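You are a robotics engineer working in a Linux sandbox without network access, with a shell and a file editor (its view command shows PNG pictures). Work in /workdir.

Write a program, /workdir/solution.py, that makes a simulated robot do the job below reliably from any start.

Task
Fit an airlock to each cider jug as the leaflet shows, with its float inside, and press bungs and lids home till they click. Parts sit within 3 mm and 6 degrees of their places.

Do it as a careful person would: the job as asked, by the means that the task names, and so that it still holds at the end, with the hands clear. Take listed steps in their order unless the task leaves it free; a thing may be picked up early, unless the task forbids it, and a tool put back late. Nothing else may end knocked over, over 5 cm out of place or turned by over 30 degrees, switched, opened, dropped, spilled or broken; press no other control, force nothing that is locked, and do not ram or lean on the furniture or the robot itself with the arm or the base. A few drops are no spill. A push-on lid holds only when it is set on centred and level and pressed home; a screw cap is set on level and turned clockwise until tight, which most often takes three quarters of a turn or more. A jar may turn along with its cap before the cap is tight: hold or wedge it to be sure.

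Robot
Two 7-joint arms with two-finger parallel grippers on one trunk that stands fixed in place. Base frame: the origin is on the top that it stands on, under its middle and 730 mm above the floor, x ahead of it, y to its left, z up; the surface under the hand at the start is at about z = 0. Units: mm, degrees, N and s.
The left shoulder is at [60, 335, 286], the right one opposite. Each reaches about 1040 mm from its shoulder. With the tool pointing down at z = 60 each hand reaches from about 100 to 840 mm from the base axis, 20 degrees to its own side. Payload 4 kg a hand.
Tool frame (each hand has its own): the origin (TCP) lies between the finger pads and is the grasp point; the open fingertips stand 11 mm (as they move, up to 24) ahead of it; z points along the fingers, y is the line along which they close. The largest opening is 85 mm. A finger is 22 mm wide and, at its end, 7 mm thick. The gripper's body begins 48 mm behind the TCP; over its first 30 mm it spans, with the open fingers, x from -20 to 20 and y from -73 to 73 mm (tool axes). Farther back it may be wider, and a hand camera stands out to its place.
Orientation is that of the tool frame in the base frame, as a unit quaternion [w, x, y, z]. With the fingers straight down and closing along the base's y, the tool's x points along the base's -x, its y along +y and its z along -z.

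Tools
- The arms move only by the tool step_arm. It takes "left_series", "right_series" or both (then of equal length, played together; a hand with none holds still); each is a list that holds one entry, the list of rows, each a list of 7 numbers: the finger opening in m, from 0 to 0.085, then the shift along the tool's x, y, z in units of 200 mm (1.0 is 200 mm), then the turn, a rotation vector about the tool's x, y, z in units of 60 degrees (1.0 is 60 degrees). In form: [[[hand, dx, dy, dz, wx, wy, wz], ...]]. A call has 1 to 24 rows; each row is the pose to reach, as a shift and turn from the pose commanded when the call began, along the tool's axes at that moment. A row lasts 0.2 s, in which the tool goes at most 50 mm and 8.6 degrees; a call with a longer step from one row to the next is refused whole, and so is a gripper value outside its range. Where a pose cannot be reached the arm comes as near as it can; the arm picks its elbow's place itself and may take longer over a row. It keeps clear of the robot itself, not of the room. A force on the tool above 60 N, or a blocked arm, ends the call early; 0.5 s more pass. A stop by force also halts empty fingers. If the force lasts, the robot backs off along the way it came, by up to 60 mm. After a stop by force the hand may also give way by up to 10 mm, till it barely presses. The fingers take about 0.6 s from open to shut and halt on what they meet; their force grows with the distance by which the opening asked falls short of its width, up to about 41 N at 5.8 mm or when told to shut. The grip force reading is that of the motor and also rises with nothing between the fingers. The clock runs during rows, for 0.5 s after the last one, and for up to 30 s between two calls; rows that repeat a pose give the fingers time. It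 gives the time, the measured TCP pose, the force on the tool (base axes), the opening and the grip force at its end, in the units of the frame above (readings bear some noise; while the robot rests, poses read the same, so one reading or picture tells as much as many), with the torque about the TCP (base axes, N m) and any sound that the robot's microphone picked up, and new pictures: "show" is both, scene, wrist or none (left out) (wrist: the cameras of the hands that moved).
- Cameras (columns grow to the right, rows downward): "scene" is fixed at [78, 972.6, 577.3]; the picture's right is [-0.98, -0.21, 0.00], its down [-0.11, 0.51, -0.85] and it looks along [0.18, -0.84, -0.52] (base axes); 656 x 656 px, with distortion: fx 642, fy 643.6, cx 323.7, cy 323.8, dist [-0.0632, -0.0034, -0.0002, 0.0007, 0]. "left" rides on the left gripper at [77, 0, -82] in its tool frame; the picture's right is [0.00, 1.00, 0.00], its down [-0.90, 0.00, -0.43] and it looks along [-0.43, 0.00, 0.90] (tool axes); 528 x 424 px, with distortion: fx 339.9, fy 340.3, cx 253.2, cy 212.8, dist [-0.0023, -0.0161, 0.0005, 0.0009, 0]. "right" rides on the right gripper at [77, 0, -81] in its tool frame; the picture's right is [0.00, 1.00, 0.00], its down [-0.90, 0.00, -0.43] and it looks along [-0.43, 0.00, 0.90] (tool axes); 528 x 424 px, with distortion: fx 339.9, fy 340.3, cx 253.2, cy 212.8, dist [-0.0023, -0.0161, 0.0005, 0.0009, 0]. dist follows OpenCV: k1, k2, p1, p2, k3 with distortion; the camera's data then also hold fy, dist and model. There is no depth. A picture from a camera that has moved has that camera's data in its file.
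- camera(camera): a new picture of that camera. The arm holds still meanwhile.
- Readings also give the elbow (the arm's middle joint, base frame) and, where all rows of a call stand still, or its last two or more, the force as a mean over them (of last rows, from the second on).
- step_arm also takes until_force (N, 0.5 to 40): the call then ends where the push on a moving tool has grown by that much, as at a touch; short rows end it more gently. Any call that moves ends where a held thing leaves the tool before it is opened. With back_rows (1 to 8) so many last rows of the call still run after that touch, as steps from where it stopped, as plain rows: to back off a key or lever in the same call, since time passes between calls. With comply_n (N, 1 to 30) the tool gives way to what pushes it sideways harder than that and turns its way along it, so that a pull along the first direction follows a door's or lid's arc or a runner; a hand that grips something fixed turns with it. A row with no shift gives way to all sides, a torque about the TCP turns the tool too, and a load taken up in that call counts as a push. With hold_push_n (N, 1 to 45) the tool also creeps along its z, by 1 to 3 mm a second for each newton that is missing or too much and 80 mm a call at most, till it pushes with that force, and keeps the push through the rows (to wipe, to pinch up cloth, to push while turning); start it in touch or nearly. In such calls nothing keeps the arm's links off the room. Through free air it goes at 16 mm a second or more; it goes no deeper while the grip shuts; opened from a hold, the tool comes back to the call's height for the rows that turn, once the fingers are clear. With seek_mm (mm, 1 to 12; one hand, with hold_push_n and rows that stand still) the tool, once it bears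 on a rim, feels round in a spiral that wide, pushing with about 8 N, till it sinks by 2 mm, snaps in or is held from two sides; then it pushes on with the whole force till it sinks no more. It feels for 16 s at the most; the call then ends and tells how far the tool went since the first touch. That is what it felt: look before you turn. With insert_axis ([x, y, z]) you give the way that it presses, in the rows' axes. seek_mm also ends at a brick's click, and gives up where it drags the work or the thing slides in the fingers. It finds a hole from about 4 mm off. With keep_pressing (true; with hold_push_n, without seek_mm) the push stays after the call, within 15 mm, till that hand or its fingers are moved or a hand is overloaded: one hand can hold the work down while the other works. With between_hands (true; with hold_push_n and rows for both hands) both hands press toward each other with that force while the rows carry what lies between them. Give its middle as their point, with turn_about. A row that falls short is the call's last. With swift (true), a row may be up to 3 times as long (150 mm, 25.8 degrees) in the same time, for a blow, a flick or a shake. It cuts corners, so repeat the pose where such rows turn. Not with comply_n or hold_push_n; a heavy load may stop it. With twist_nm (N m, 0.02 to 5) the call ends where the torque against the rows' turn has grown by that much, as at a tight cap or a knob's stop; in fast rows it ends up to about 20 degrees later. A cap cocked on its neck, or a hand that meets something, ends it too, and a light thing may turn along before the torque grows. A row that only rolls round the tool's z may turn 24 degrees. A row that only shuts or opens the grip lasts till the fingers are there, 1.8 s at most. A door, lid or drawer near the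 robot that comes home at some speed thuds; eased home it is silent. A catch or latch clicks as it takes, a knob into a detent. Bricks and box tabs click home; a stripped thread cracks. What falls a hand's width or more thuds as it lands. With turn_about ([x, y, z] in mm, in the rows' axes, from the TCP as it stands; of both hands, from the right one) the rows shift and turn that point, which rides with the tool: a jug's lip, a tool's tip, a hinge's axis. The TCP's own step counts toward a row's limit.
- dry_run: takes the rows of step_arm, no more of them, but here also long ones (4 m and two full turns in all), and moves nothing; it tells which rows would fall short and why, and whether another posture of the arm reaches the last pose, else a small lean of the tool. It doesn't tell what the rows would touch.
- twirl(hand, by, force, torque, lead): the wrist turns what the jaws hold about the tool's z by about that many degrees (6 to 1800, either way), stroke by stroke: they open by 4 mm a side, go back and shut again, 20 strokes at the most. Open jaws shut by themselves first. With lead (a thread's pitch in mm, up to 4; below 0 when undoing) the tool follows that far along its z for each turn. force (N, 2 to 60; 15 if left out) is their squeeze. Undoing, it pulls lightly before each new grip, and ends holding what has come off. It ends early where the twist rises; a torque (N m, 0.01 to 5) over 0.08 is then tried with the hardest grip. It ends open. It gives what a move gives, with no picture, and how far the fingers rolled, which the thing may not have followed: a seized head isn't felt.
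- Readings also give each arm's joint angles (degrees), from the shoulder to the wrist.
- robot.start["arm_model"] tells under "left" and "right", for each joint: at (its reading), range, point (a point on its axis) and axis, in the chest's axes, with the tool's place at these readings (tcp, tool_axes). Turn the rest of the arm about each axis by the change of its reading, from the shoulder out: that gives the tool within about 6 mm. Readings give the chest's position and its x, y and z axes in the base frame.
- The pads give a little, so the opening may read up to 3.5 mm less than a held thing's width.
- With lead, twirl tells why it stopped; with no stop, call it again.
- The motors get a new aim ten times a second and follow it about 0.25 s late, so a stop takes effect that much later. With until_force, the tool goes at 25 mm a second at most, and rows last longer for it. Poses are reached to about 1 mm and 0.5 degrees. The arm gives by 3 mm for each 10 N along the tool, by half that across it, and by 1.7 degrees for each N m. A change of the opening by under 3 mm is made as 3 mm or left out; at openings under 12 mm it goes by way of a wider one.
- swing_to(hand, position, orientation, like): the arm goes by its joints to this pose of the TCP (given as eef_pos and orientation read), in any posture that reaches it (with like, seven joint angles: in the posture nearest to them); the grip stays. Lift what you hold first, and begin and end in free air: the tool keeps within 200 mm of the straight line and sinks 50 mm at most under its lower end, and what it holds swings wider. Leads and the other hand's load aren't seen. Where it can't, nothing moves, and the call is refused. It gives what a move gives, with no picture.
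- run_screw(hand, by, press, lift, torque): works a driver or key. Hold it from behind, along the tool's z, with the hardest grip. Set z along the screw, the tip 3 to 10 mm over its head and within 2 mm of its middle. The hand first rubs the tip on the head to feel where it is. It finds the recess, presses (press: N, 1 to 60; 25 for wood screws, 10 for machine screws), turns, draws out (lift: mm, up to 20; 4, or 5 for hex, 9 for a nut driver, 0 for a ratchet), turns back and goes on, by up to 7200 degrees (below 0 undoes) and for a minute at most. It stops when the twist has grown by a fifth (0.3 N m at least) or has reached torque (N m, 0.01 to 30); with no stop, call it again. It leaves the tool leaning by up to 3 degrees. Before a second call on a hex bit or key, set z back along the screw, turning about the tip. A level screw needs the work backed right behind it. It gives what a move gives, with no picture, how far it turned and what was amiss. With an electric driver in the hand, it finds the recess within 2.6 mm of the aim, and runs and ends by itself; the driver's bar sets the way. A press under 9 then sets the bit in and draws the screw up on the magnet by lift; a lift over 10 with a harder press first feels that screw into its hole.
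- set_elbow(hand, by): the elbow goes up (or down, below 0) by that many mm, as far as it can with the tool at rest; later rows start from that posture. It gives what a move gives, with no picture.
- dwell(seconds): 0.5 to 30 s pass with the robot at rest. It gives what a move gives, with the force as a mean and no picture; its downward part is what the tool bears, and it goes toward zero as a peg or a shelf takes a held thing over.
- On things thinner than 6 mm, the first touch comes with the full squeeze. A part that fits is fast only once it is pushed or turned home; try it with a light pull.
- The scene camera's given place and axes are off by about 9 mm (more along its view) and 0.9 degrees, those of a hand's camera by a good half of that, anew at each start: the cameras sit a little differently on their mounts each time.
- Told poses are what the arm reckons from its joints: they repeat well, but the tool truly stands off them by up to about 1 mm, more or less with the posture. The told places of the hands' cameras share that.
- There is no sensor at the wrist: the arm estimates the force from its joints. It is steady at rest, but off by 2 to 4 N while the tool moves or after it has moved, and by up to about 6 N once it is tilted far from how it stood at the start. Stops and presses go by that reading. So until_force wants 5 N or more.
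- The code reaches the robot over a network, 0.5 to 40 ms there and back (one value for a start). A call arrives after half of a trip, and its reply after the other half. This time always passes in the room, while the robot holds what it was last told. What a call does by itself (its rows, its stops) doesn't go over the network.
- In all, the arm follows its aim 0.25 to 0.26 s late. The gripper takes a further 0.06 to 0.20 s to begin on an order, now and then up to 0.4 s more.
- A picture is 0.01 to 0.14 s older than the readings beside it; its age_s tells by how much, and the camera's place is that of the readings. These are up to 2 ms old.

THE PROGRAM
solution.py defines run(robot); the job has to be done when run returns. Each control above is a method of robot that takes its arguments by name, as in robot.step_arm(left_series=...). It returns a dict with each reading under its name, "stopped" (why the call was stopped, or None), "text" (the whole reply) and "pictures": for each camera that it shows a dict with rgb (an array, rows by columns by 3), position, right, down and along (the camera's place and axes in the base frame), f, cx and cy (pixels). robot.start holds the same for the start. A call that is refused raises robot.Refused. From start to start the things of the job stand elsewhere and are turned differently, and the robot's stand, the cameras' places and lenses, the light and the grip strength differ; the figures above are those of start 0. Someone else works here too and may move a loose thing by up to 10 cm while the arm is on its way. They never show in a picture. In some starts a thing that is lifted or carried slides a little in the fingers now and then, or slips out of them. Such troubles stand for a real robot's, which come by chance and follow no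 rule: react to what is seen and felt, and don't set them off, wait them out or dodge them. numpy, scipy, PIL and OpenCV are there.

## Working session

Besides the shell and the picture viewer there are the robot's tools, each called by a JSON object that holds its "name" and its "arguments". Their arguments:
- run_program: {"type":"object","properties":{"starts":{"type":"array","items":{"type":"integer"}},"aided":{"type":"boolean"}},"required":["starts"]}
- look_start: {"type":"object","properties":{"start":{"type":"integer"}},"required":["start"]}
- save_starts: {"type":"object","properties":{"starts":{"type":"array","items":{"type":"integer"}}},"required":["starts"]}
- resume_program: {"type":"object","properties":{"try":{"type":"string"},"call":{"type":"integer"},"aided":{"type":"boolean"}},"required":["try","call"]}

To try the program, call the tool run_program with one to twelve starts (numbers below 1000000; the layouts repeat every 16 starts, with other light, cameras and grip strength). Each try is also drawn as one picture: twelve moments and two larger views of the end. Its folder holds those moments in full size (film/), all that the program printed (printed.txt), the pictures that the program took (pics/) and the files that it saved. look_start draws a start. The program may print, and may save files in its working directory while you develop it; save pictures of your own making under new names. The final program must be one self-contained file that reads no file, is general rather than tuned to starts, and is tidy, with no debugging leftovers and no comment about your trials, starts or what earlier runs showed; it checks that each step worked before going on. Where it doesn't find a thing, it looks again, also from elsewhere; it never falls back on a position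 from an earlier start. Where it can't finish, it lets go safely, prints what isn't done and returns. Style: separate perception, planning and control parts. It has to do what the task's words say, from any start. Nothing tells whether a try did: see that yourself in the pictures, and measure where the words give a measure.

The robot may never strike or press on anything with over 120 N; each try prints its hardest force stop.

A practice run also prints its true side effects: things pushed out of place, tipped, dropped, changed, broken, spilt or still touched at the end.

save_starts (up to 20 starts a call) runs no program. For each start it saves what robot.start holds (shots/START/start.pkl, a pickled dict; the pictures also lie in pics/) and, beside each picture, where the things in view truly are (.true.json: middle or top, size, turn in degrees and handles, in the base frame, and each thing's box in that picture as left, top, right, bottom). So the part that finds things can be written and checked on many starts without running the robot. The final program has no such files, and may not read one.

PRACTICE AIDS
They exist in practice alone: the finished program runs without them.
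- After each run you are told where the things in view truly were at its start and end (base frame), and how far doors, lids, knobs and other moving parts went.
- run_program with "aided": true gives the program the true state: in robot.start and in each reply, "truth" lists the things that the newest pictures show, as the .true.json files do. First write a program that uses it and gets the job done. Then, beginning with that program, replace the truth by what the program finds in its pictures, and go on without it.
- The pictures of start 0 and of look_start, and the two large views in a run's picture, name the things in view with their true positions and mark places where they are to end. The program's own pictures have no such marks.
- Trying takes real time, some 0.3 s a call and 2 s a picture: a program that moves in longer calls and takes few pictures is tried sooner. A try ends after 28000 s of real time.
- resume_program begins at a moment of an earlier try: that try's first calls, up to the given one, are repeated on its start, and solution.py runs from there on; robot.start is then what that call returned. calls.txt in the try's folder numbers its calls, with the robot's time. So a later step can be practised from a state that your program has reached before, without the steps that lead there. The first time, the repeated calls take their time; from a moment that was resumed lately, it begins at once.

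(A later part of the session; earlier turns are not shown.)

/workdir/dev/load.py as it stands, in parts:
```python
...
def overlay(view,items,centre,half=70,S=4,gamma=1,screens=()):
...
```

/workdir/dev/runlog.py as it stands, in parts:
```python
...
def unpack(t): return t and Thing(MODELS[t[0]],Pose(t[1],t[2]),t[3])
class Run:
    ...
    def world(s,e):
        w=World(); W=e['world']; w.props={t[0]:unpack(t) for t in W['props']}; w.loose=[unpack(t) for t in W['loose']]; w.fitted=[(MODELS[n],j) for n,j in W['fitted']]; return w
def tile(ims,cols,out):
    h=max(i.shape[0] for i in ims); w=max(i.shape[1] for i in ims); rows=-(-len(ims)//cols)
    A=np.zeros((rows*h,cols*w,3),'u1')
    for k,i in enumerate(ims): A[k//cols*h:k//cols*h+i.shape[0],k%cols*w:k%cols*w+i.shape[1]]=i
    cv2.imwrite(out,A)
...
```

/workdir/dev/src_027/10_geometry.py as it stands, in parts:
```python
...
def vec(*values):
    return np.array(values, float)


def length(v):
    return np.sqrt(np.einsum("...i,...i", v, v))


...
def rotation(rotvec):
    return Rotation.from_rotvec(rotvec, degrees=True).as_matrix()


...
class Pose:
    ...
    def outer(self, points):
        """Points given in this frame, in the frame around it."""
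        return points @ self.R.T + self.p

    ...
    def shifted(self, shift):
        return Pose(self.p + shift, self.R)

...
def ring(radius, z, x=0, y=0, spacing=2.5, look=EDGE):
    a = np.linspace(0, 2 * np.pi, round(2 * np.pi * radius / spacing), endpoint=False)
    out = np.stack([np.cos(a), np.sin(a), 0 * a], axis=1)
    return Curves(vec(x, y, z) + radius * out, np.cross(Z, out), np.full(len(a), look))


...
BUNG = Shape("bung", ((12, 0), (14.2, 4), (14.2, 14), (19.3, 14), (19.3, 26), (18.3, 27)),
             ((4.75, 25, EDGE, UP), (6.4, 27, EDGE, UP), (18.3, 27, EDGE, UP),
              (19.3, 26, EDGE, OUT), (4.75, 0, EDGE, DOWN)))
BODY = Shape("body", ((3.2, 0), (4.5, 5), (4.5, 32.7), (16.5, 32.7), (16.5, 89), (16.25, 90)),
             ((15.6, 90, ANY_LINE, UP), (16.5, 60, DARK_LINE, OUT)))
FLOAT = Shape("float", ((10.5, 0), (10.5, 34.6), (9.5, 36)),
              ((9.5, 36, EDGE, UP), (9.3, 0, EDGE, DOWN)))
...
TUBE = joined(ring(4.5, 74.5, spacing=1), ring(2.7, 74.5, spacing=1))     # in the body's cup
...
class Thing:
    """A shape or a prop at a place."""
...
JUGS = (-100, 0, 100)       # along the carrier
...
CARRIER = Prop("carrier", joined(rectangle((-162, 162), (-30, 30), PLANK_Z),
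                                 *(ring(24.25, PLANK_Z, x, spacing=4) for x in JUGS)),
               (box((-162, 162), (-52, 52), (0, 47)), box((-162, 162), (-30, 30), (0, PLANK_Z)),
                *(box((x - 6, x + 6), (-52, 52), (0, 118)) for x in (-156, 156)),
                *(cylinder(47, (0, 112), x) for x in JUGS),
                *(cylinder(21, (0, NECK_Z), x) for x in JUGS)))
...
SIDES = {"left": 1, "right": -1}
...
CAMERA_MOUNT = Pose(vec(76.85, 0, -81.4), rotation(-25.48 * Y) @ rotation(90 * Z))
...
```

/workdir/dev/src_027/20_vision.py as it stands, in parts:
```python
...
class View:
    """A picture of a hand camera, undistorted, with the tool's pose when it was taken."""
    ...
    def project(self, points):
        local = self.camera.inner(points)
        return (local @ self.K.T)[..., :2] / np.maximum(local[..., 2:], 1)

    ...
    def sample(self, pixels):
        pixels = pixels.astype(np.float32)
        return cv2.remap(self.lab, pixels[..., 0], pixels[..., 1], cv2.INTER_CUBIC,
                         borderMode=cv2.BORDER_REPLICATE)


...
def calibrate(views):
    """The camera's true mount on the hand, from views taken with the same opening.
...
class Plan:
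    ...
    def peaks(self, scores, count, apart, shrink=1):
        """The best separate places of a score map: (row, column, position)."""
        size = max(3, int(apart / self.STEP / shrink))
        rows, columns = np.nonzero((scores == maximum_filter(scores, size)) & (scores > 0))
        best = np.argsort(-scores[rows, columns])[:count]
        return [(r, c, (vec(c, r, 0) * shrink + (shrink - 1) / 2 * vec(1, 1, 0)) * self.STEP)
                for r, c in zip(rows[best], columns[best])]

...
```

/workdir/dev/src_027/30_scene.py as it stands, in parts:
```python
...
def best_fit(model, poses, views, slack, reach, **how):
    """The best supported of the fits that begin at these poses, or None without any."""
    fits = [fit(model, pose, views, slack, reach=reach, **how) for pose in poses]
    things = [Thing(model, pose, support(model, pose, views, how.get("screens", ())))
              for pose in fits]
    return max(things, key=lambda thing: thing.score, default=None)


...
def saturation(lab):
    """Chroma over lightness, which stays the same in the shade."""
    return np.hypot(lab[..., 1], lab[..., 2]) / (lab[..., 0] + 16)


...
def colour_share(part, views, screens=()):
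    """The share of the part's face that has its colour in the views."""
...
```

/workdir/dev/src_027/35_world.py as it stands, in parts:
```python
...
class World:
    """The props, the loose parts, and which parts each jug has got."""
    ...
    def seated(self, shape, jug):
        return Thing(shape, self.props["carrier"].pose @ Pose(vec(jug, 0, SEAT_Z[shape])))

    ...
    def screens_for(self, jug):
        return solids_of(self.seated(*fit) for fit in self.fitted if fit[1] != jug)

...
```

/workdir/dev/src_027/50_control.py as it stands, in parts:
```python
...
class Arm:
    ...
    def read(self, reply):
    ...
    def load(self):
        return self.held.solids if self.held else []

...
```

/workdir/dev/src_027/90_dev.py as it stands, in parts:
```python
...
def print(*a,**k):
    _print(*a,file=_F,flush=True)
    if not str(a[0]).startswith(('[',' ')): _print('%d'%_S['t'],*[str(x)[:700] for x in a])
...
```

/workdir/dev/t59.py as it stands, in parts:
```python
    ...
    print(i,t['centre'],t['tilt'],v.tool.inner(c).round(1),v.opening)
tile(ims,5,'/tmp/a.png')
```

View /workdir/runs/028_start2020/film.png

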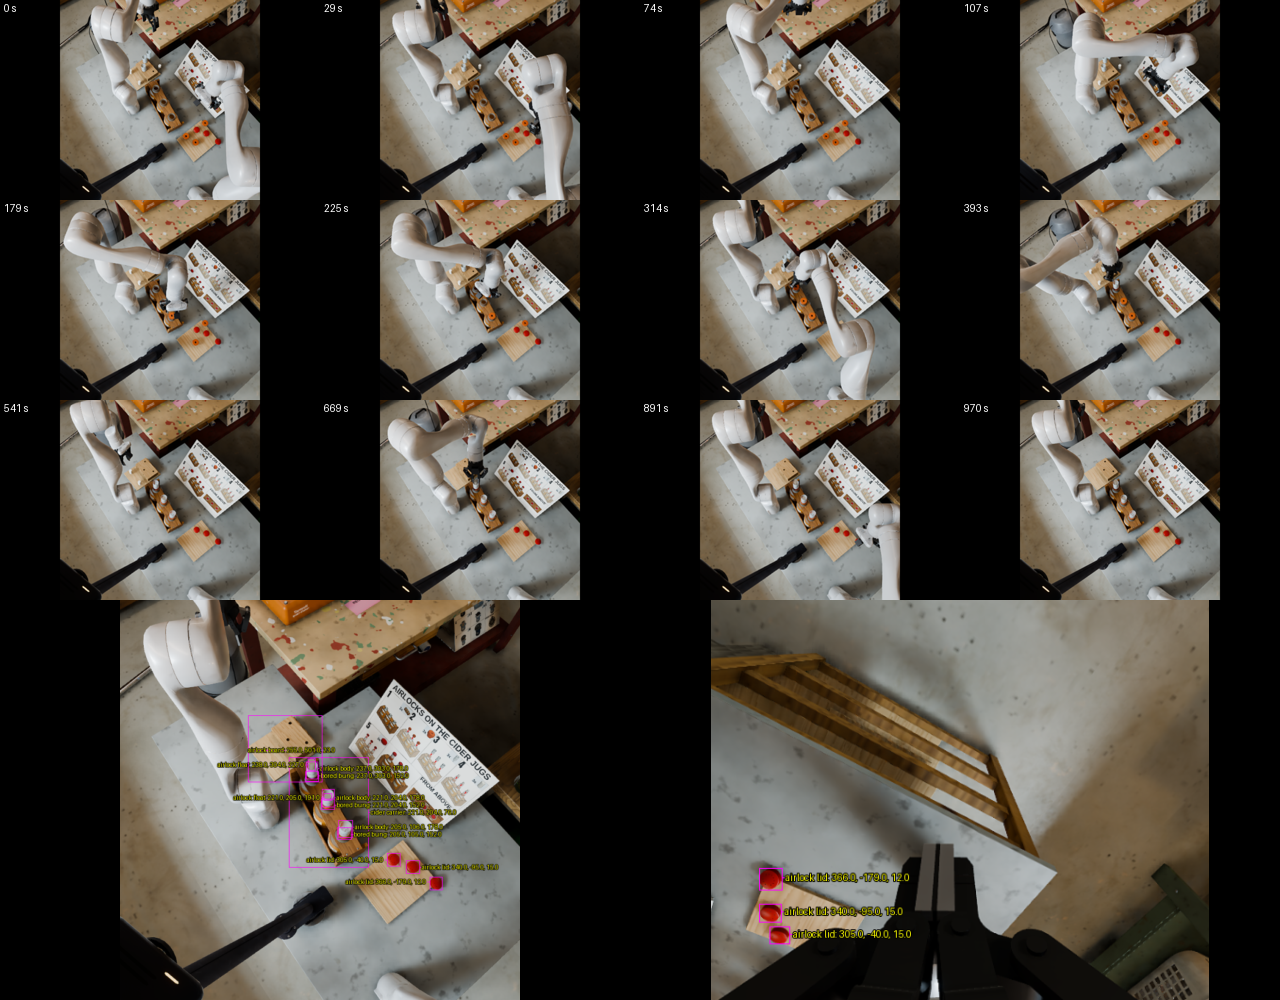

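```bash
cd /workdir && cat > dev/t70.py <<'E'
# python dev/t70.py run from to [cols] : tile the program's own pictures of calls from..to
import sys,glob,json,cv2,numpy as np,os
run,a,b=sys.argv[1],int(sys.argv[2]),int(sys.argv[3]); cols=int(sys.argv[4]) if len(sys.argv)>4 else 4
times={int(l.split()[0]):l.split()[1] for l in open('/workdir/runs/%s/calls.txt'%run)}
ims=[]
for f in sorted(glob.glob('/workdir/runs/%s/pics/*.png'%run)):
    n=int(os.path.basename(f).split('_')[0])
    if a<=n<=b:
        j=json.load(open(f[:-3]+'json')); im=cv2.resize(cv2.imread(f),(396,318),interpolation=cv2.INTER_AREA); s='%s %ss %s'%(os.path.basename(f)[:-4],times.get(n),np.round(j['position']).astype(int).tolist())
        cv2.putText(im,s,(4,14),0,.45,(0,0,0),3); cv2.putText(im,s,(4,14),0,.45,(255,255,255),1); ims.append(im)
rows=-(-len(ims)//cols); A=np.zeros((rows*318,cols*396,3),'u1')
for k,i in enumerate(ims): A[k//cols*318:k//cols*318+318,k%cols*396:k%cols*396+396]=i
cv2.imwrite('/tmp/a.png',A); print(len(ims))
E
ls runs/028_start2020/pics | grep png | sed 's/.png//' | tr '\n' ' '; python dev/t70.py 028_start2020 268 372 5
```

```text
000_left 000_right 000_scene 006_right 009_right 012_right 014_right 019_right 023_right 028_right 032_left 035_left 038_left 040_left 043_left 047_left 051_left 058_left 064_left 069_left 071_left 080_left 084_left 105_left 111_left 114_left 117_left 126_left 128_left 149_right 155_right 160_right 163_right 171_right 175_right 198_left 203_left 208_left 210_left 218_left 221_left 224_left 229_left 235_left 237_left 246_left 248_left 255_left 260_left 265_left 267_left 276_left 278_left 284_left 289_left 293_left 296_left 304_left 306_left 313_left 318_left 321_left 323_left 332_left 334_left 338_left 341_left 344_left 347_left 349_left 351_left 355_left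 357_left 359_left 362_left 364_left 367_left 373_left 378_left 382_left 384_left 393_left 396_left 398_left 401_left 403_left 406_left 410_left 413_left 416_left 418_left 421_left 424_left 426_left 428_left 431_left 434_left 438_left 440_left 443_left 446_left 449_left 451_left 454_left 456_left 459_left 462_left 467_left 470_left 473_left 476_left 478_left 480_left 483_left 485_left 488_right 491_right 493_right 495_right 498_right 501_right 503_right 506_right 508_right 510_right 512_right 514_right 516_right 518_right 521_right 524_right 529_left 531_left 26
```

View /tmp/a.png

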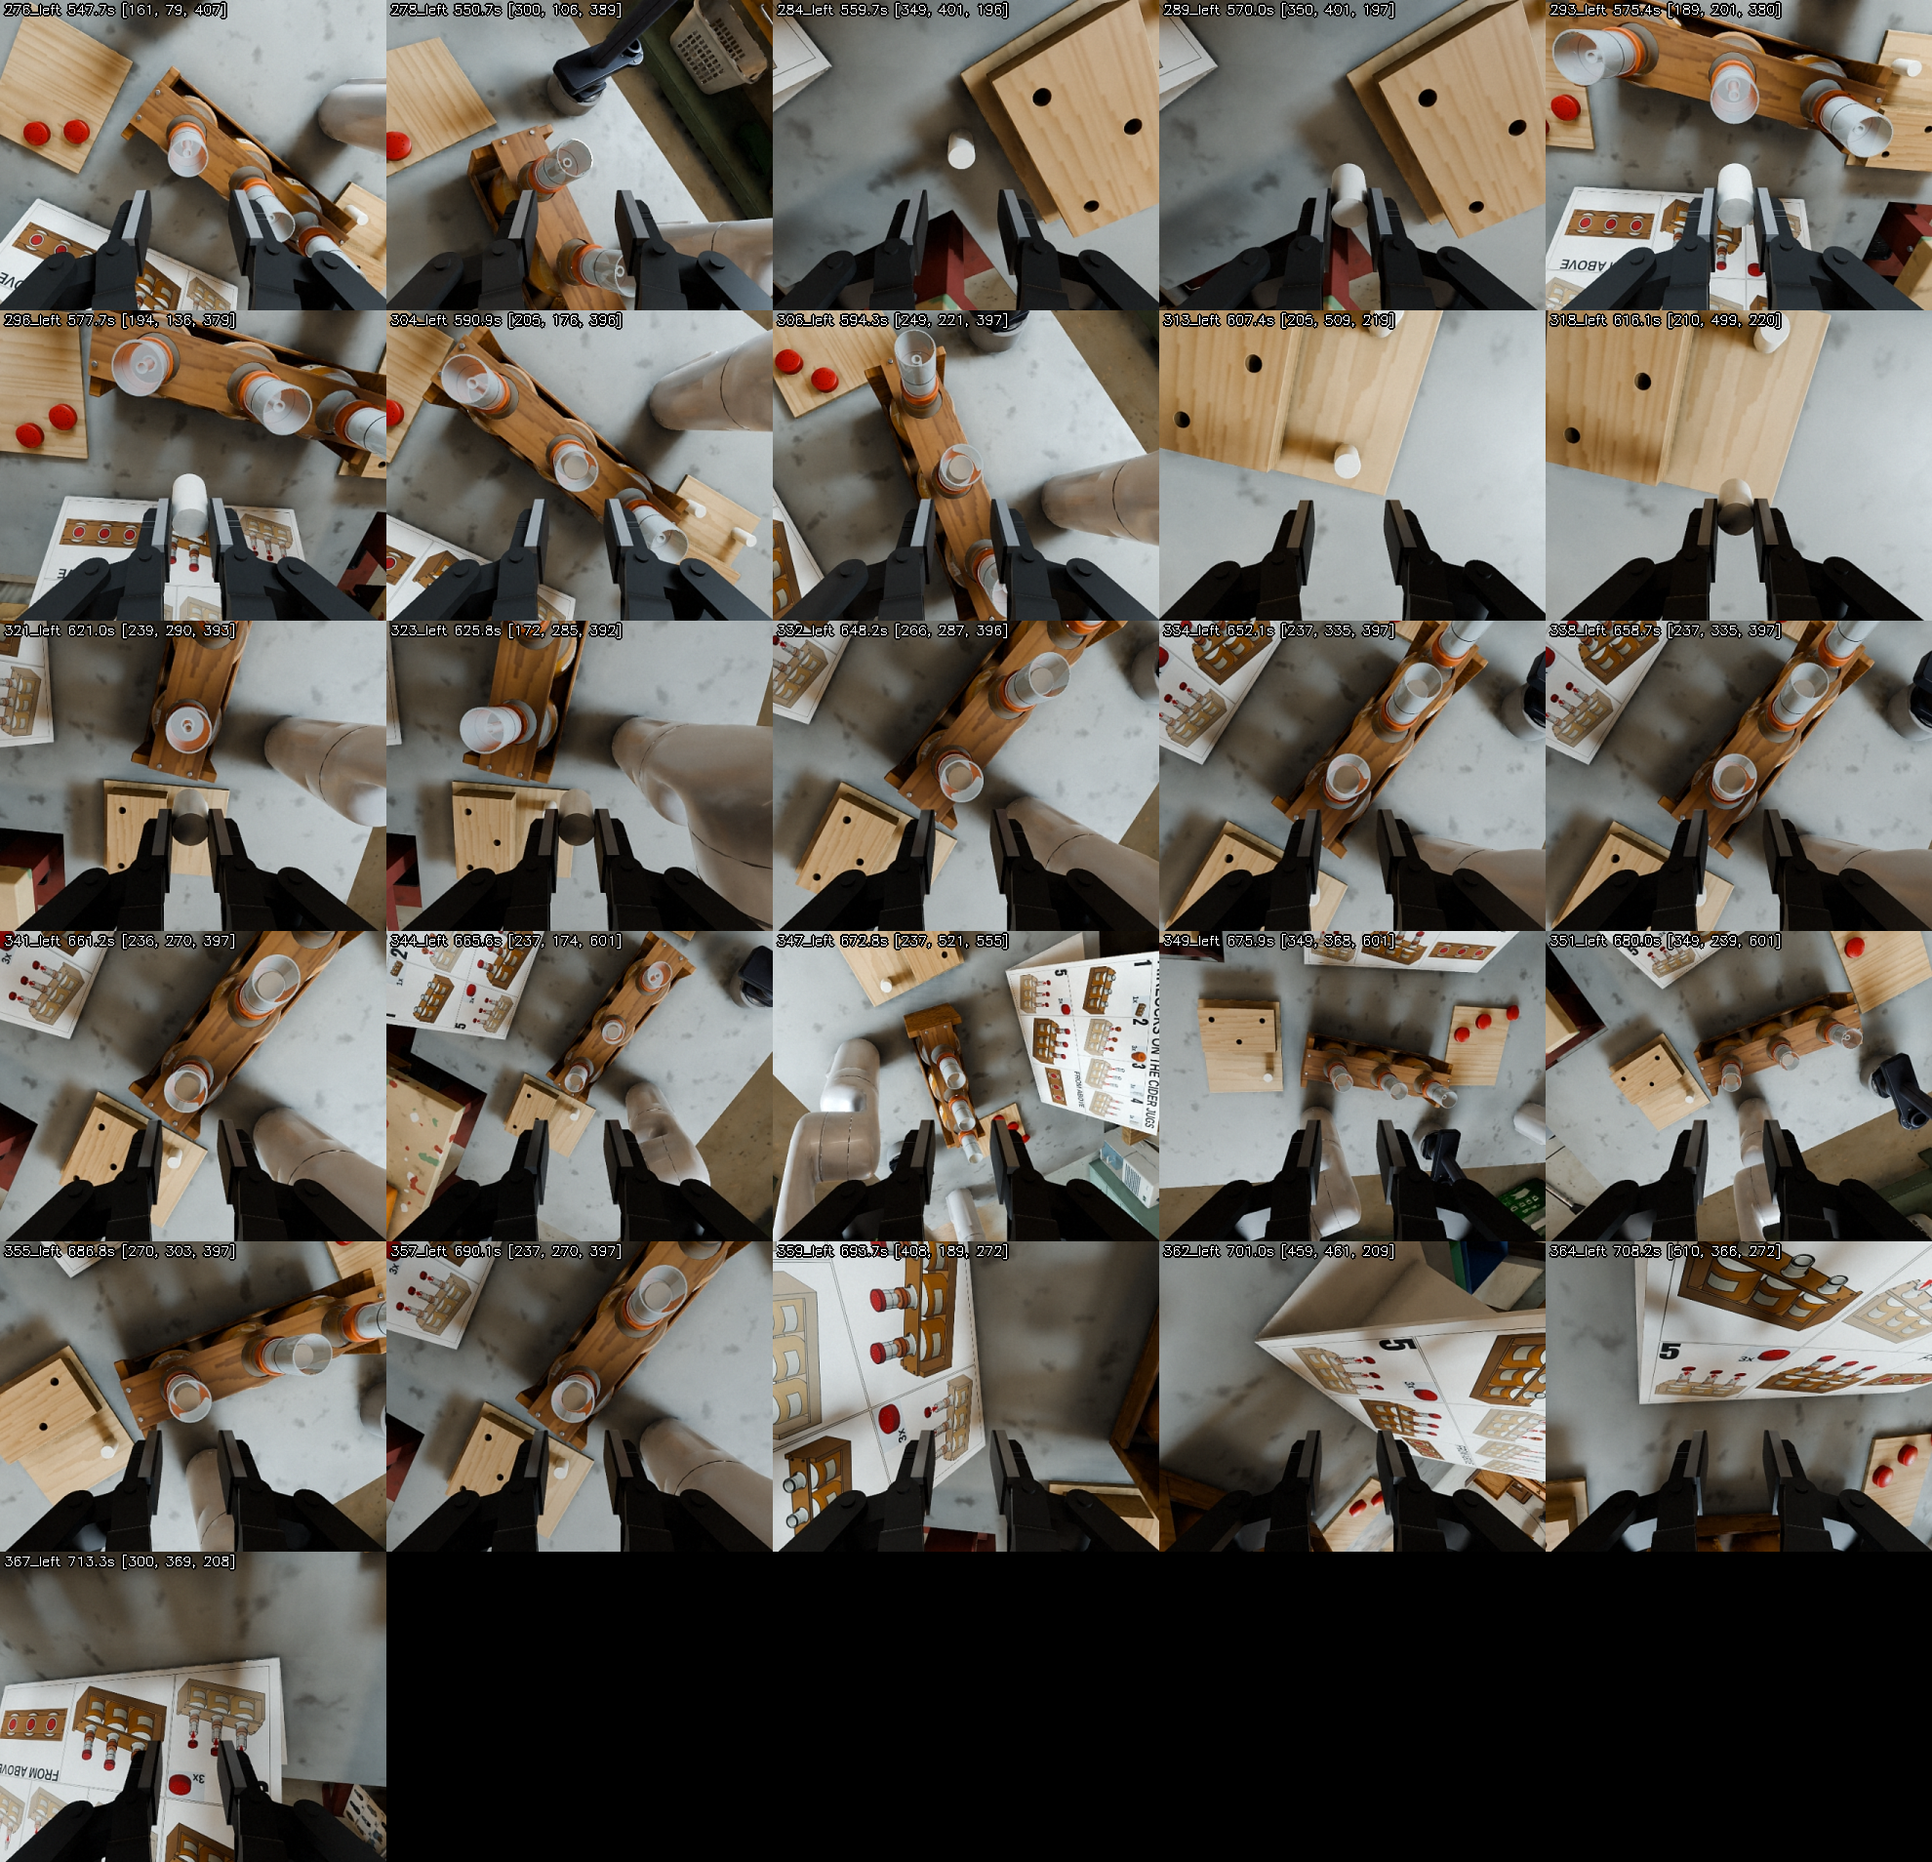

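```bash
cd /workdir && cat dev/src/20_vision.py | sed -n 1,215p; cat dev/t64.py; cat dev/load.py | head -30
```

```text
# ======================================================================================
# Perception: pictures, the camera's true mount, and fitting shapes to edges
# ======================================================================================

class View:
    """A picture of a hand camera, undistorted, with the tool's pose when it was taken."""

    def __init__(self, picture, tcp, opening, mount, held=()):
        self.K = np.array([[picture["f"], 0, picture["cx"]],
                           [0, picture.get("fy", picture["f"]), picture["cy"]], [0, 0, 1]])
        rgb = np.asarray(picture["rgb"])
        self.size = rgb.shape[1::-1]
        maps = cv2.initUndistortRectifyMap(self.K, vec(*picture.get("dist", [0] * 5)), None,
                                           self.K, self.size, cv2.CV_32FC1)
        self.rgb = cv2.remap(rgb, *maps, cv2.INTER_LANCZOS4, borderMode=cv2.BORDER_REPLICATE)
        smooth = cv2.GaussianBlur(self.rgb.astype(np.float32) / 255, (0, 0), 0.6)
        self.lab = cv2.cvtColor(smooth, cv2.COLOR_RGB2Lab)
        axes = np.stack([picture["right"], picture["down"], picture["along"]], axis=1)
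        self.tool = Pose(tcp, Rotation.from_matrix(axes).as_matrix() @ CAMERA_MOUNT.R.T)
        self.opening, self.mount = opening, mount
        self.hand = [solid.grown(1.5).placed(self.tool)
                     for solid in (*finger_solids(opening), *held)]

    def from_the_hand(self):
        """This view in the tool's own frame, where what the hand holds stands still."""
        view = copy(self)
        view.tool = Pose(ZERO)
        view.hand = [solid.grown(1.5) for solid in finger_solids(self.opening)]
        return view

    @property
    def camera(self):
        return self.tool @ self.mount

    def project(self, points):
        local = self.camera.inner(points)
        return (local @ self.K.T)[..., :2] / np.maximum(local[..., 2:], 1)

    def bearings(self, pixels):
        """The rays through these pixels, in the camera's frame."""
        return unit(np.insert(pixels, 2, 1, axis=-1) @ np.linalg.inv(self.K).T)

    def shows(self, points, screens=()):
        """Which points are in the picture and hidden neither by the hand nor by screens."""
        pixels, eye = self.project(points), self.camera.p
        seen = np.all((pixels > 4) & (pixels < vec(*self.size) - 5), axis=-1)
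        rays, distance = unit(points - eye), length(points - eye)
        for solid in (*self.hand, *screens):
            seen &= solid.entry(eye, rays) > distance
        return seen

    def sample(self, pixels):
        pixels = pixels.astype(np.float32)
        return cv2.remap(self.lab, pixels[..., 0], pixels[..., 1], cv2.INTER_CUBIC,
                         borderMode=cv2.BORDER_REPLICATE)


CLEAR_CONTRAST = 1.0    # in Lab units: for each px across an edge, or of a line to its flanks
LINE_WIDTH = 1.3


def trace(view, points, tangents, look, reach):
    """Look across the curve at each point for the nearest clear edge, within about reach px.

    Gives the curve's normals in the picture, the edges' offsets along them, and from
    0 to 1 how clear the edges are.
    """
    pixels = view.project(points)
    along = unit(view.project(points + 0.5 * tangents) - pixels)
    normals = along[:, ::-1] * vec(-1, 1)
    scale = view.K[0, 0] / np.median(length(points - view.camera.p))
    flank = int(np.clip(round(2 * (0.5 * LINE_WIDTH * scale + 1.2)), 3, 7))
    count = int(np.ceil(5 * reach)) + flank + 1
    offsets = 0.5 * np.arange(-count, count + 1)
    across = pixels[:, None] + normals[:, None] * offsets[:, None]
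    profile = np.mean([view.sample(across + s * along[:, None])
                       for s in np.linspace(-1, 1, 5) * np.clip(1.2 * scale, 1.5, 4)], axis=0)

    def shifted(by):
        return profile[:, flank + by:profile.shape[1] - flank + by]

    def ridge(sign):
        rises = [sign * (shifted(0) - shifted(by))[..., 0] for by in (flank, -flank)]
        return np.maximum(0.7 * np.minimum(*rises) + 0.15 * sum(rises), 0)

    responses = np.array([length(shifted(2) - shifted(-2)) / 2, ridge(-1),
                          np.maximum(ridge(1), ridge(-1))])
    response = responses[look, np.arange(len(look))] / CLEAR_CONTRAST
    before, at, after = response[:, :-2], response[:, 1:-1], response[:, 2:]
    place = offsets[flank + 1:-flank - 1] + 0.25 * (after - before) / np.maximum(
        2 * at - before - after, 1e-6)
    clear = np.where((at >= before) & (at > after), at ** 2 / (at ** 2 + 1), 0)
    merit = clear * at ** 0.25 * np.exp(-0.5 * (np.clip(place, -99, 99) / reach) ** 2)
    best = np.arange(len(points)), merit.argmax(axis=1)
    return normals, np.where(clear[best] > 0, place[best], 0), clear[best]


def visible_curves(model, pose, view, screens=()):
    curves = model.seen_from(pose.inner(view.camera.p))
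    curves = Curves(pose.outer(curves.points), curves.tangents @ pose.R.T, curves.look)
    return curves[view.shows(curves.points, screens)]


def fit(model, pose, views, slack, axes=np.eye(3), pivot=(0, 0, 0), reach=3.0, screens=()):
    """Move a model from this pose till its curves lie on the edges in the views.

    slack tells how far off the pose may be: three shifts along these axes, and three
    turns about them, round the pivot (a point of the model).
    """
    freedom = np.kron(np.eye(2), axes) * np.asarray(slack, float)
    moved = np.zeros(6)
    for width in (*np.geomspace(reach, 0.8, 2 + int(np.ceil(2 * np.log2(reach / 0.8)))), 0.8):
        centre = pose.outer(vec(*pivot))
        normal_matrix, pull = np.eye(6), -moved
        for view in views:
            curves = visible_curves(model, pose, view, screens)
            if len(curves.look) < 5:
                continue
            normals, offsets, clear = trace(view, curves.points, curves.tangents, curves.look,
                                            width)
            pixels = view.project(curves.points)
            gain = np.stack([np.sum((view.project(curves.points + 0.1 * e) - pixels) * normals,
                                    axis=1) / 0.1 for e in (X, Y, Z)], axis=1)
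            lever = np.radians(np.cross(curves.points - centre, gain))
            jacobian = np.hstack([gain, lever]) @ freedom
            weights = clear / (1 + (offsets / width) ** 2) ** 2 / max(width, 1.2) ** 2
            normal_matrix += jacobian.T @ (jacobian * weights[:, None])
            pull = pull + jacobian.T @ (weights * offsets)
        step = np.linalg.solve(normal_matrix, pull)
        moved += step
        shift, turn = np.split(freedom @ step, 2)
        pose = pose.turned(rotation(turn), centre).shifted(shift)
    return pose


def support(model, pose, views, screens=()):
    """The share of the model's visible curves that the views show where they should be."""
    found = [np.zeros(15)]
    for view in views:
        curves = visible_curves(model, pose, view, screens)
        if len(curves.look) >= 5:
            _, offsets, clear = trace(view, curves.points, curves.tangents, curves.look, 1.0)
            found.append(clear * np.exp(-0.5 * (offsets / 0.8) ** 2))
    return float(np.concatenate(found).mean())


def matched_bearings(views):
    """Features that two views share: the views' numbers and the rays in their cameras."""
    sift = cv2.SIFT_create(contrastThreshold=0.015, enable_precise_upscale=True)
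    features = []
    for view in views:
        keys, descriptors = sift.detectAndCompute(
            cv2.cvtColor(view.rgb, cv2.COLOR_RGB2GRAY), None)
        bearings = view.bearings(np.array([k.pt for k in keys]))
        free = view.shows(view.camera.outer(400 * bearings))
        features.append((bearings[free], descriptors[free]))
    matches = []
    for i, (rays_i, descriptors_i) in enumerate(features):
        for j, (rays_j, descriptors_j) in enumerate(features[:i]):
            pairs = cv2.BFMatcher().knnMatch(descriptors_i, descriptors_j, k=2)
            matches += [(i, j, rays_i[m.queryIdx], rays_j[m.trainIdx])
                        for m, second in pairs if m.distance < 0.75 * second.distance]
    return [np.array(column) for column in zip(*matches)]


def pad_edges(opening):
    """The edges of the pads that stand against the background in the hand's own picture."""
    tip = fingertip(opening)
    return joined(*(edge for y in (opening / 2, -opening / 2) for edge in (
        line((-PAD_HALF_WIDTH, y, tip - 33), (-PAD_HALF_WIDTH, y, tip - 5), 1),
        line((-6, y, tip), (6, y, tip), 0.5))))


def calibrate(views):
    """The camera's true mount on the hand, from views taken with the same opening.

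    Rays to the features that two views share must meet, which fixes how the camera is
    turned; the pads, which every picture shows, fix where it sits.
    """
    first, second, rays_a, rays_b = matched_bearings(views)
    places = np.array([v.tool.p for v in views])
    turns = np.array([v.tool.R for v in views])
    focal = views[0].K[0, 0]

    def mount_at(x):
        return CAMERA_MOUNT @ Pose(x[:3], rotation(x[3:]))

    def misses(x):
        mount = mount_at(x)
        eyes = places + turns @ mount.p
        a = np.einsum("nij,nj->ni", turns[first], rays_a @ mount.R.T)
        b = np.einsum("nij,nj->ni", turns[second], rays_b @ mount.R.T)
        base = eyes[second] - eyes[first]
        normal_a, normal_b = np.cross(base, b), np.cross(base, a)
        return focal * np.sum(a * normal_a, 1) / np.hypot(length(normal_a), length(normal_b))

    def solve(x, scale, extra):
        slack = vec(5, 5, 5, 0.5, 0.5, 0.5)
        return least_squares(lambda x: np.r_[misses(x), extra(x), scale * x / slack], x,
                             loss="cauchy", f_scale=scale).x

    x = np.zeros(6)
    for scale in (5, 2, 0.7):
        x = solve(x, scale, lambda x: [])

    pads = views[0].from_the_hand()
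    pads.lab = np.median([v.lab for v in views], axis=0)
    edges = pad_edges(np.mean([v.opening for v in views]))
    for reach in (6, 3, 1):
        pads.mount = mount_at(x)
        normals, offsets, clear = trace(pads, edges.points, edges.tangents, edges.look, reach)
        found = pads.project(edges.points) + normals * offsets[:, None]

        def pad_misses(x):
            pads.mount = mount_at(x)
# all float seat checks: scores, and the offset against the body in the same views
exec(open('/workdir/dev/runlog.py').read())
rows=[]
for pat in sys.argv[1:]:
  for d in sorted(glob.glob('/workdir/runs/'+pat)):
    try: R=Run(d.split('/')[-1])
    except Exception: continue
    for e in R.events:
        if e['kind']!='refit' or e['part'][0]!='float' or abs(e['part'][1][2]-173)>0.1: continue
        W=R.world(e); p=unpack(e['part']); views=[R.view(i) for i in e['views']]
        jug=min(JUGS,key=lambda j:length(W.seated(FLOAT,j).pose.p-p.pose.p)); scr=W.screens_for(jug)+W.props['carrier'].solids
        f=best_fit(FLOAT,[p.pose],views,(2,2,1.5,1.5,1.5,0),6,pivot=FLOAT.middle,screens=scr)
        b=best_fit(BODY,[W.seated(BODY,jug).pose],views,(1.5,1.5,1,1,1,0),6,pivot=BODY.middle,screens=scr)
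        tube=best_fit(TUBE,[W.seated(BODY,jug).pose],views,(1,1,.5,0,0,0),3)
        T=[t for v in views for t in v.truth if length(vec(*t['centre'][:2])-p.pose.p[:2])<8]
        tf=[t for t in T if t['name']==NAMES['float']]; tb=[t for t in T if t['name']==NAMES['body']]
        off=f.pose.outer(36*Z)-b.pose.outer(76*Z)
        rows.append(dict(run=d.split('/')[-1],v=e['views'],jug=jug,fs=f.score,bs=b.score,ts=tube.score,col=colour_share(f,views,scr),off=off,true=tf and tb and vec(*tf[0]['centre'])-tb[0]['centre'],z=tf and tf[0]['centre'][2],f=(f.pose.p,f.pose.R),b=(b.pose.p,b.pose.R)))
    R.c.clear()
pickle.dump(rows,open('/tmp/seats.pk','wb'))
for r in rows:
    if r['z']!=191 or r['fs']<0.47 or r['ts']>0.2: print(r['run'],r['v'],'z',r['z'],'fs %.2f bs %.2f ts %.2f col %.2f'%(r['fs'],r['bs'],r['ts'],r['col']),r['off'],r['true'])
E=np.array([r['off'][:2]-r['true'][:2] for r in rows if r['z']==191 and len(r['true'])]); print(len(E),E.std(0),np.abs(E).max(0))
import glob,pickle,sys,time
for _f in sorted(glob.glob('/workdir/dev/src/[0-8]*.py')): exec(compile(open(_f).read(),_f,'exec'))
sys.path.insert(0,'/workdir/dev')
from montage import montage
np.set_printoptions(precision=2,suppress=True,linewidth=200)
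SETS=sorted(glob.glob('/workdir/runs/00[78]*/log.pkl'),key=lambda f:f.split('start')[1])
def mkview(l,mount=CAMERA_MOUNT):
    v=View(l['pic'],l['p'],l['w'],mount); v.side=l.get('side'); v.tag=l['tag']; return v
def overlay(view,items,centre,half=70,S=4,gamma=1,screens=()):
    u=view.project(np.asarray(centre,float)); x0,y0=int(u[0])-half,int(u[1])-half
    M=np.array([[S,0,-S*x0+S/2-.5],[0,S,-S*y0+S/2-.5]],float)
    im=cv2.warpAffine(view.rgb[...,::-1],M,(2*half*S,2*half*S),flags=cv2.INTER_CUBIC)
    if gamma!=1: im=(255*(im/255.)**gamma).astype('u1')
    for model,pose in items:
        c=visible_curves(model,pose,view,screens)
        for p,k in zip(view.project(c.points),c.look):
            q=M@[*p,1]; cv2.circle(im,(int(q[0]*16),int(q[1]*16)),18,{0:(0,255,0),1:(255,0,255),-1:(255,255,0)}[int(k)],-1,cv2.LINE_AA,4)
    return im
import os
def loadset(f):
    D=pickle.load(open(f,'rb')); cf=f.replace('log.pkl','mount.pkl')
    if not os.path.exists(cf):
        M={s:calibrate([mkview(l) for l in D['log'] if l['side']==s and l['tag']=='survey']) for s in ('left','right')}
        pickle.dump({s:(m.p,m.R) for s,m in M.items()},open(cf,'wb'))
    M={s:Pose(*x) for s,x in pickle.load(open(cf,'rb')).items()}
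    return [mkview(l,M[l['side']]) for l in D['log']],D['truth']
NAMES={'bung':'bored bung','body':'airlock body','float':'airlock float','lid':'airlock lid'}
def composite(V,pose,w,h,res,how='median'):
    ims=[]
    xs=(np.arange(int(w/res))+.5)*res-w/2; ys=(np.arange(int(h/res))+.5)*res-h/2
```

```bash
cd /workdir && export OMP_NUM_THREADS=1 OPENBLAS_NUM_THREADS=1 && cat > dev/pics.py <<'E'
# views from the pictures of a plain (non-dev) try
exec(open('/workdir/dev/runlog.py').read())
import json
class Pics:
    def __init__(s,run):
        s.dir='/workdir/runs/'+run; s.f={int(os.path.basename(f).split('_')[0]):f for f in glob.glob(s.dir+'/pics/*.png') if not os.path.basename(f).startswith('000')}
        s.n=sorted(s.f); cf='/tmp/mount_%s.pk'%run; s.M={k:CAMERA_MOUNT for k in SIDES}
        if not os.path.exists(cf):
            M={k:calibrate([s.view(i,85) for i in [i for i in s.n if s.side(i)==k][:7]]) for k in SIDES}; pickle.dump({k:(m.p,m.R) for k,m in M.items()},open(cf,'wb'))
        s.M={k:Pose(*m) for k,m in pickle.load(open(cf,'rb')).items()}
    def side(s,i): return s.f[i].split('_')[-1][:-4]
    def cam(s,i): return json.load(open(s.f[i][:-3]+'json'))
    def view(s,i,w=31,held=()):
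        j=s.cam(i); j['rgb']=cv2.imread(s.f[i])[...,::-1].copy(); R=Rotation.from_matrix(np.stack([j['right'],j['down'],j['along']],1)).as_matrix()@CAMERA_MOUNT.R.T
        v=View(j,vec(*j['position'])-R@CAMERA_MOUNT.p,w,s.M[s.side(i)],held); v.n=i; v.side=s.side(i); return v
E
cat > /tmp/q.py <<'E'
exec(open('/workdir/dev/pics.py').read())
P=Pics('028_start2020'); W=World(); W.props['carrier']=Thing(CARRIER,Pose(vec(221,204,0),rotation(-99*Z))); W.fitted=[(s,j) for s in (BUNG,BODY) for j in JUGS]
ims=[]
for jug,ids in ((0,(304,306)),(-100,(332,334)),(-100,(338,341)),(-100,(355,357)),(-100,(321,))):
    V=[P.view(i) for i in ids]; scr=W.screens_for(jug)+W.props['carrier'].solids
    f=best_fit(FLOAT,[W.seated(FLOAT,jug).pose],V,(2,2,1.5,1.5,1.5,0),6,pivot=FLOAT.middle,screens=scr)
    tube=best_fit(TUBE,[W.seated(BODY,jug).pose],V,(1,1,.5,0,0,0),3)
    top=f.pose.outer(36*Z); lab=[np.median(v.sample(v.project(top+ring(5,0).points)[None])[0],0) for v in V]
    print(ids,f.middle,'fs %.2f ts %.2f col %.2f %.2f'%(f.score,tube.score,colour_share(f,V,scr),colour_share(f,V)),[(l,saturation(l).round(2)) for l in lab])
    ims+=[overlay(v,[],top,40,4) for v in V]
tile(ims,5,'/tmp/a.png')
E
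python /tmp/q.py
```

```text
(304, 306) [220.36 205.33 191.39] fs 0.72 ts 0.10 col 0.93 0.93 [(array([64.05,  0.5 ,  6.65], dtype=float32), np.float32(0.08)), (array([66.57,  0.52,  7.23], dtype=float32), np.float32(0.09))]
(332, 334) [236.3  303.31 191.6 ] fs 0.70 ts 0.12 col 0.38 0.38 [(array([49.25,  4.09, 16.11], dtype=float32), np.float32(0.25)), (array([41.23,  4.23, 16.03], dtype=float32), np.float32(0.29))]
(338, 341) [236.26 303.02 191.2 ] fs 0.71 ts 0.12 col 0.16 0.16 [(array([40.7 ,  4.36, 15.97], dtype=float32), np.float32(0.29)), (array([50.5 ,  4.24, 17.84], dtype=float32), np.float32(0.28))]
(355, 357) [236.28 303.31 191.73] fs 0.72 ts 0.14 col 0.60 0.60 [(array([53.19,  3.62, 16.59], dtype=float32), np.float32(0.25)), (array([44.58,  4.04, 15.73], dtype=float32), np.float32(0.27))]
(321,) [233.41 301.64 191.1 ] fs 0.19 ts 0.43 col 0.81 0.81 [(array([65.89, -1.31, -2.55], dtype=float32), np.float32(0.04))]
```

View /tmp/a.png

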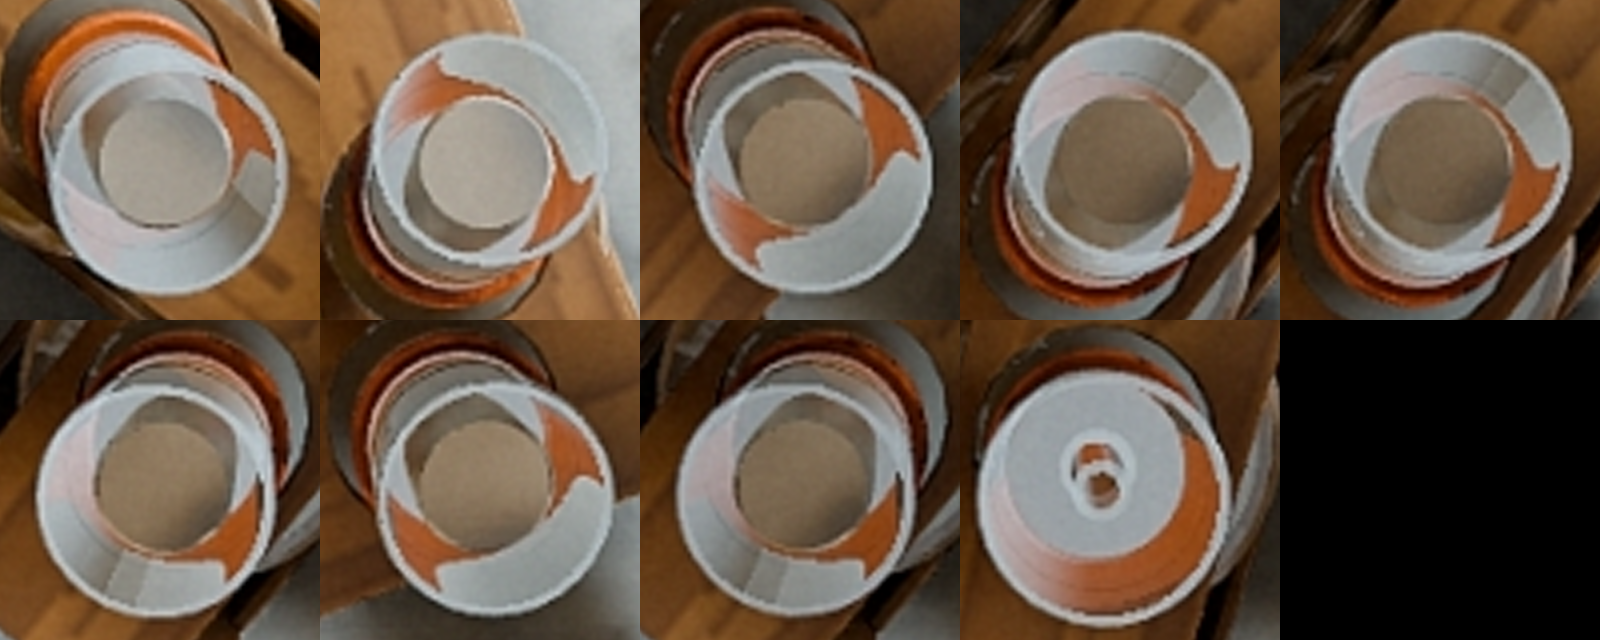

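```bash
cd /workdir && export OMP_NUM_THREADS=1 OPENBLAS_NUM_THREADS=1 && timeout 560 python dev/t64.py '023_*' '027_*' '022_*' | cut -c1-200; grep -n -i "float" runs/023_start128/log.txt | cut -c1-200 | sed -n 1,60p | grep -v "^.*: *float \[" | head -50
```

```text
023_start128 [103, 104] z 225.0 fs 0.40 bs 0.77 ts 0.15 col 0.58 [ 0.35 -0.06 -2.13] [ 1.  0. 47.]
023_start130 [86, 87] z 191.0 fs 0.64 bs 0.82 ts 0.20 col 0.93 [-0.33  0.12  0.68] [ 0.  1. 13.]
023_start130 [112, 113] z 191.0 fs 0.65 bs 0.84 ts 0.20 col 0.93 [-3.03 -0.42 -0.35] [-3.  0. 13.]
023_start132 [75, 76] z [] fs 0.24 bs 0.83 ts 0.53 col 0.74 [-1.27 -1.47 -0.1 ] []
023_start132 [81, 82] z [] fs 0.18 bs 0.80 ts 0.54 col 0.79 [ 0.42 -0.68  0.7 ] []
85 [0.46 0.44] [1.2  0.88]
2:      bung [ 191 -153   22] t0 0.71 | bung [245 -95  22] t0 0.70 | bung [217 -29  22] t0 0.69 | body [474 477  17] t89 0.82 | body [383 392  45] t0 0.68 | body [286 485  58] t0 0.67 | float [206 483
11:      bung [183  11  14] t0 0.66 | bung [246 -95  22] t0 0.62 | bung [ 192 -153   22] t0 0.61 | body [474 477  17] t89 0.82 | body [383 392  45] t0 0.68 | body [286 485  58] t0 0.67 | float [206 48
45:      body [474 477  16] t89 0.82 | body [286 485  58] t0 0.67 | body [384 392  45] t0 0.65 | float [206 483  27] t0 0.76 | float [208 427  27] t0 0.75 | float [204 538  27] t0 0.71 | lid [ 346 -26
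54:      body [474 477  16] t89 0.82 | body [285 409  61] t90 0.82 | body [286 485  58] t0 0.61 | float [206 483  27] t0 0.76 | float [208 428  27] t0 0.75 | float [204 538  27] t0 0.71 | lid [ 346 -2
57:      body [474 477  16] t89 0.82 | body [286 410  62] t89 0.65 | body [286 485  58] t0 0.61 | float [205 538  27] t0 0.68 | float [208 428  27] t0 0.66 | float [206 484  27] t0 0.56 | lid [ 346 -2
87:[709.9 #309 v72] INSPECT float [206.2 483.8  27. ] t0.0 s0.56 err [ 0.2  1.8 -0. ] tilt 0
90:[736.3 #322 v76] ERRAND float [204.3 537.7  27. ] t0 left jug 100 cost 0.54 lean -10 tilt 9 open+18 [-48.  27.   0. 133.  11.  29.  23.]
91:[752.8 #326 v77]    refit  float [203.9 537.4  27.1] t0.0 s0.66 err [-0.1  0.4  0.1] tilt 0 moved [-0.4 -0.3  0.1] col 0.87
93:[768.3 #334 v78] CHAOS drop float [258.6 481.3 134.1] 0
98:[791.9 #348 v82] INSPECT float [221.5 443.9  19.5] t90.0 s0.75 err [0.5 0.9 0.5] tilt 90
101:[817.7 #357 v86] ERRAND float [206.4 482.9  27. ] t0 left jug 100 cost 0.80 lean -10 tilt 9 open+18 [-49.  25.   0. 139.  -4.  26.  -7.]
102:[852.1 #361 v87]    refit  float [202.8 482.2  27.1] t0.0 s0.69 err [0.8 0.2 0.1] tilt 0 moved [-3.6 -0.7  0.1] col 0.87
108:[888.6 #383 v92]    refit  float [264.5 281.3 191.5] t0.2 s0.65 err [-0.5  0.3  0.5] tilt 0 moved [0.  1.7 0.5] col 0.93
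110:[888.6 #383 v92] ERRAND float [208.3 427.3  27. ] t0 left jug 0 cost 0.86 lean -20 tilt 20 open+18 [-38.  29.   0. 136.  -4.  36.  -3.]
111:[904.5 #389 v93]    refit  float [207.4 426.5  27.1] t0.0 s0.65 err [0.4 0.5 0.1] tilt 0 moved [-0.9 -0.8  0.1] col 0.87
117:[942.0 #411 v98]    refit  float [270.4 180.4 192. ] t0.7 s0.59 err [0.4 0.4 1. ] tilt 0 moved [0.5 0.4 1. ] col 0.93
119:[942.0 #411 v98] ERRAND float [221.9 444.1  19.5] t89 left jug -100 cost 1.97 lean 60 tilt 29 open+18 [-77.  37.   0. 140. -45.  32.  -3.]
120:[957.4 #418 v99]    refit  float [221.2 445.   19.5] t90.2 s0.72 err [0.2 2.  0.5] tilt 90 moved [-0.7  0.9  0. ] col 0.74
127:[998.2 #439 v104]    refit  float [276.   80.2 189.3] t0.5 s0.40 true? [275.0, 80.0, 225.0] t180 moved [ 0.3 -0.9 -1.7] col 0.58
```

```bash
cd /workdir && export OMP_NUM_THREADS=1 OPENBLAS_NUM_THREADS=1 && cat > dev/t71.py <<'E'
# float seat checks: seated hypothesis against a float perched too high
exec(open('/workdir/dev/pics.py').read())
def scores(W,jug,views):
    scr=W.screens_for(jug)+W.props['carrier'].solids; p=W.seated(FLOAT,jug).pose
    f=best_fit(FLOAT,[p],views,(2,2,1.5,1.5,1.5,0),6,pivot=FLOAT.middle,screens=scr)
    h=best_fit(FLOAT,[p.shifted(35*Z)],views,(2,2,1.5,1.5,1.5,0),6,pivot=FLOAT.middle,screens=scr)
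    t=best_fit(TUBE,[W.seated(BODY,jug).pose],views,(1,1,.5,0,0,0),3)
    return f.score,h.score,t.score,colour_share(f,views,scr)
P=Pics('028_start2020'); W=World(); W.props['carrier']=Thing(CARRIER,Pose(vec(221,204,0),rotation(-99*Z))); W.fitted=[(s,j) for s in (BUNG,BODY) for j in JUGS]
for ids in ((332,334),(338,341),(355,357),(393,396)): print(ids,np.array(scores(W,-100,[P.view(i) for i in ids])))
rows=[]
for pat in sys.argv[1:]:
  for d in sorted(glob.glob('/workdir/runs/'+pat)):
    R=Run(d.split('/')[-1])
    for e in R.events:
        if e['kind']!='refit' or e['part'][0]!='float' or abs(e['part'][1][2]-173)>0.1: continue
        W=R.world(e); p=unpack(e['part']); views=[R.view(i) for i in e['views']]
        jug=min(JUGS,key=lambda j:length(W.seated(FLOAT,j).pose.p-p.pose.p))
        z=[t['centre'][2] for v in views for t in v.truth if length(vec(*t['centre'][:2])-p.pose.p[:2])<8 and t['name']==NAMES['float']]
        s=scores(W,jug,views)
        if z[:1]!=[191]: print(d[-12:],e['views'],z[:1],np.array(s))
        else: rows.append(s)
A=np.array(rows); print(len(A),'min',A.min(0),'max',A.max(0),'least margin',(A[:,0]-A[:,1]).min())
E
timeout 570 python dev/t71.py '023_*' '027_*' '022_*'
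```

```text
(332, 334) [0.7  0.39 0.12 0.38]
(338, 341) [0.71 0.36 0.12 0.16]
(355, 357) [0.72 0.38 0.14 0.6 ]
(393, 396) [0.47 0.67 0.15 0.93]
023_start128 [103, 104] [225.0] [0.4  0.56 0.15 0.58]
023_start132 [75, 76] [] [0.24 0.27 0.53 0.74]
023_start132 [81, 82] [] [0.18 0.31 0.54 0.79]
85 min [0.51 0.24 0.05 0.92] max [0.76 0.4  0.2  0.93] least margin 0.20447887645995538
```

```bash
cd /workdir && for r in 2010 2014 2011; do echo $r; ls runs/028_start$r/pics | grep png | sed 's/.png//;s/_left/L/;s/_right/R/' | tr '\n' ' '; echo; done; python dev/t70.py 028_start2014 52 215 6
```

```text
2010
000L 000R 000_scene 008R 011R 014R 017R 021R 025R 030R 034L 037L 040L 042L 045L 049L 053L 059L 065L 070L 072L 082L 085L 091L 096L 102L 104L 114L 117L 136L 142L 146L 148L 157L 159L 176L 179L 182L 184L 188L 193L 196L 198L 207L 209L 214L 219L 225L 227L 236L 239L 243L 248L 254L 256L 265L 268L 275L 280L 285L 287L 295L 298L 303L 308L 313L 315L 323L 325L 332L 337L 341L 343L 352L 354L 359L 364L 367L 369L 375L 379L 381L 398L 403L 407L 409L 423L 426L 429L 432L 435L 437L 453L 455L 457L 459L 462L 466L 469L 472L 475L 480L 485L 489R 495R 502R 504R 510R 514R 516R 529R 532R 535R 539R 541R 544R 547R 549R 551R 554R 557R 559R 561R 564R 566R 570R 572R 574R 578R 580R 588L 593L 597L 599L 605L 609L 611L 
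2014
000L 000R 000_scene 005R 008R 011R 014R 018R 022R 027R 031L 034L 037L 039L 042L 046L 050L 054L 056L 058L 063L 066L 069L 071L 074L 078L 083L 087L 089L 098L 100L 123R 128R 134R 136R 145R 150R 177R 183R 186R 188R 190R 195R 200R 203R 205R 208R 213R 218R 221R 223R 225R 230R 235R 238R 240R 242R 247R 252R 257R 259R 268R 272R 291L 296L 299L 301L 311L 313L 317L 322L 327L 329L 338L 340L 345L 351L 355L 357L 366L 368L 370L 374L 376L 378L 382L 387L 392L 394L 402L 404L 411L 417L 422L 424L 432L 434L 438L 444L 448L 452R 458R 463R 465R 474R 476R 490L 492L 497L 503L 508L 510L 515L 519L 521L 536L 542L 546L 548L 553L 557L 560L 579L 584L 587L 589L 594L 598L 600L 
2011
000L 000R 000_scene 005R 008R 011R 013R 018R 022R 027R 031L 034L 037L 039L 042L 046L 050L 054L 056L 059L 063L 067L 073L 077L 079L 129L 131L 141L 143L 162L 167L 173L 175L 184L 188L 207L 213L 217L 219L 228L 231L 248L 254L 259L 261L 271L 273L 276L 281L 287L 289L 298L 300L 305L 310L 313L 315L 325L 327L 332L 337L 342L 344L 352L 354L 359L 365L 370L 372L 380L 382L 389L 394L 399L 401L 410L 412L 421L 423L 427L 433L 437L 439L 444L 448L 451L 470L 475L 479L 481L 487L 491L 493L 509L 514L 519L 521L 526L 530L 532L 
31
```

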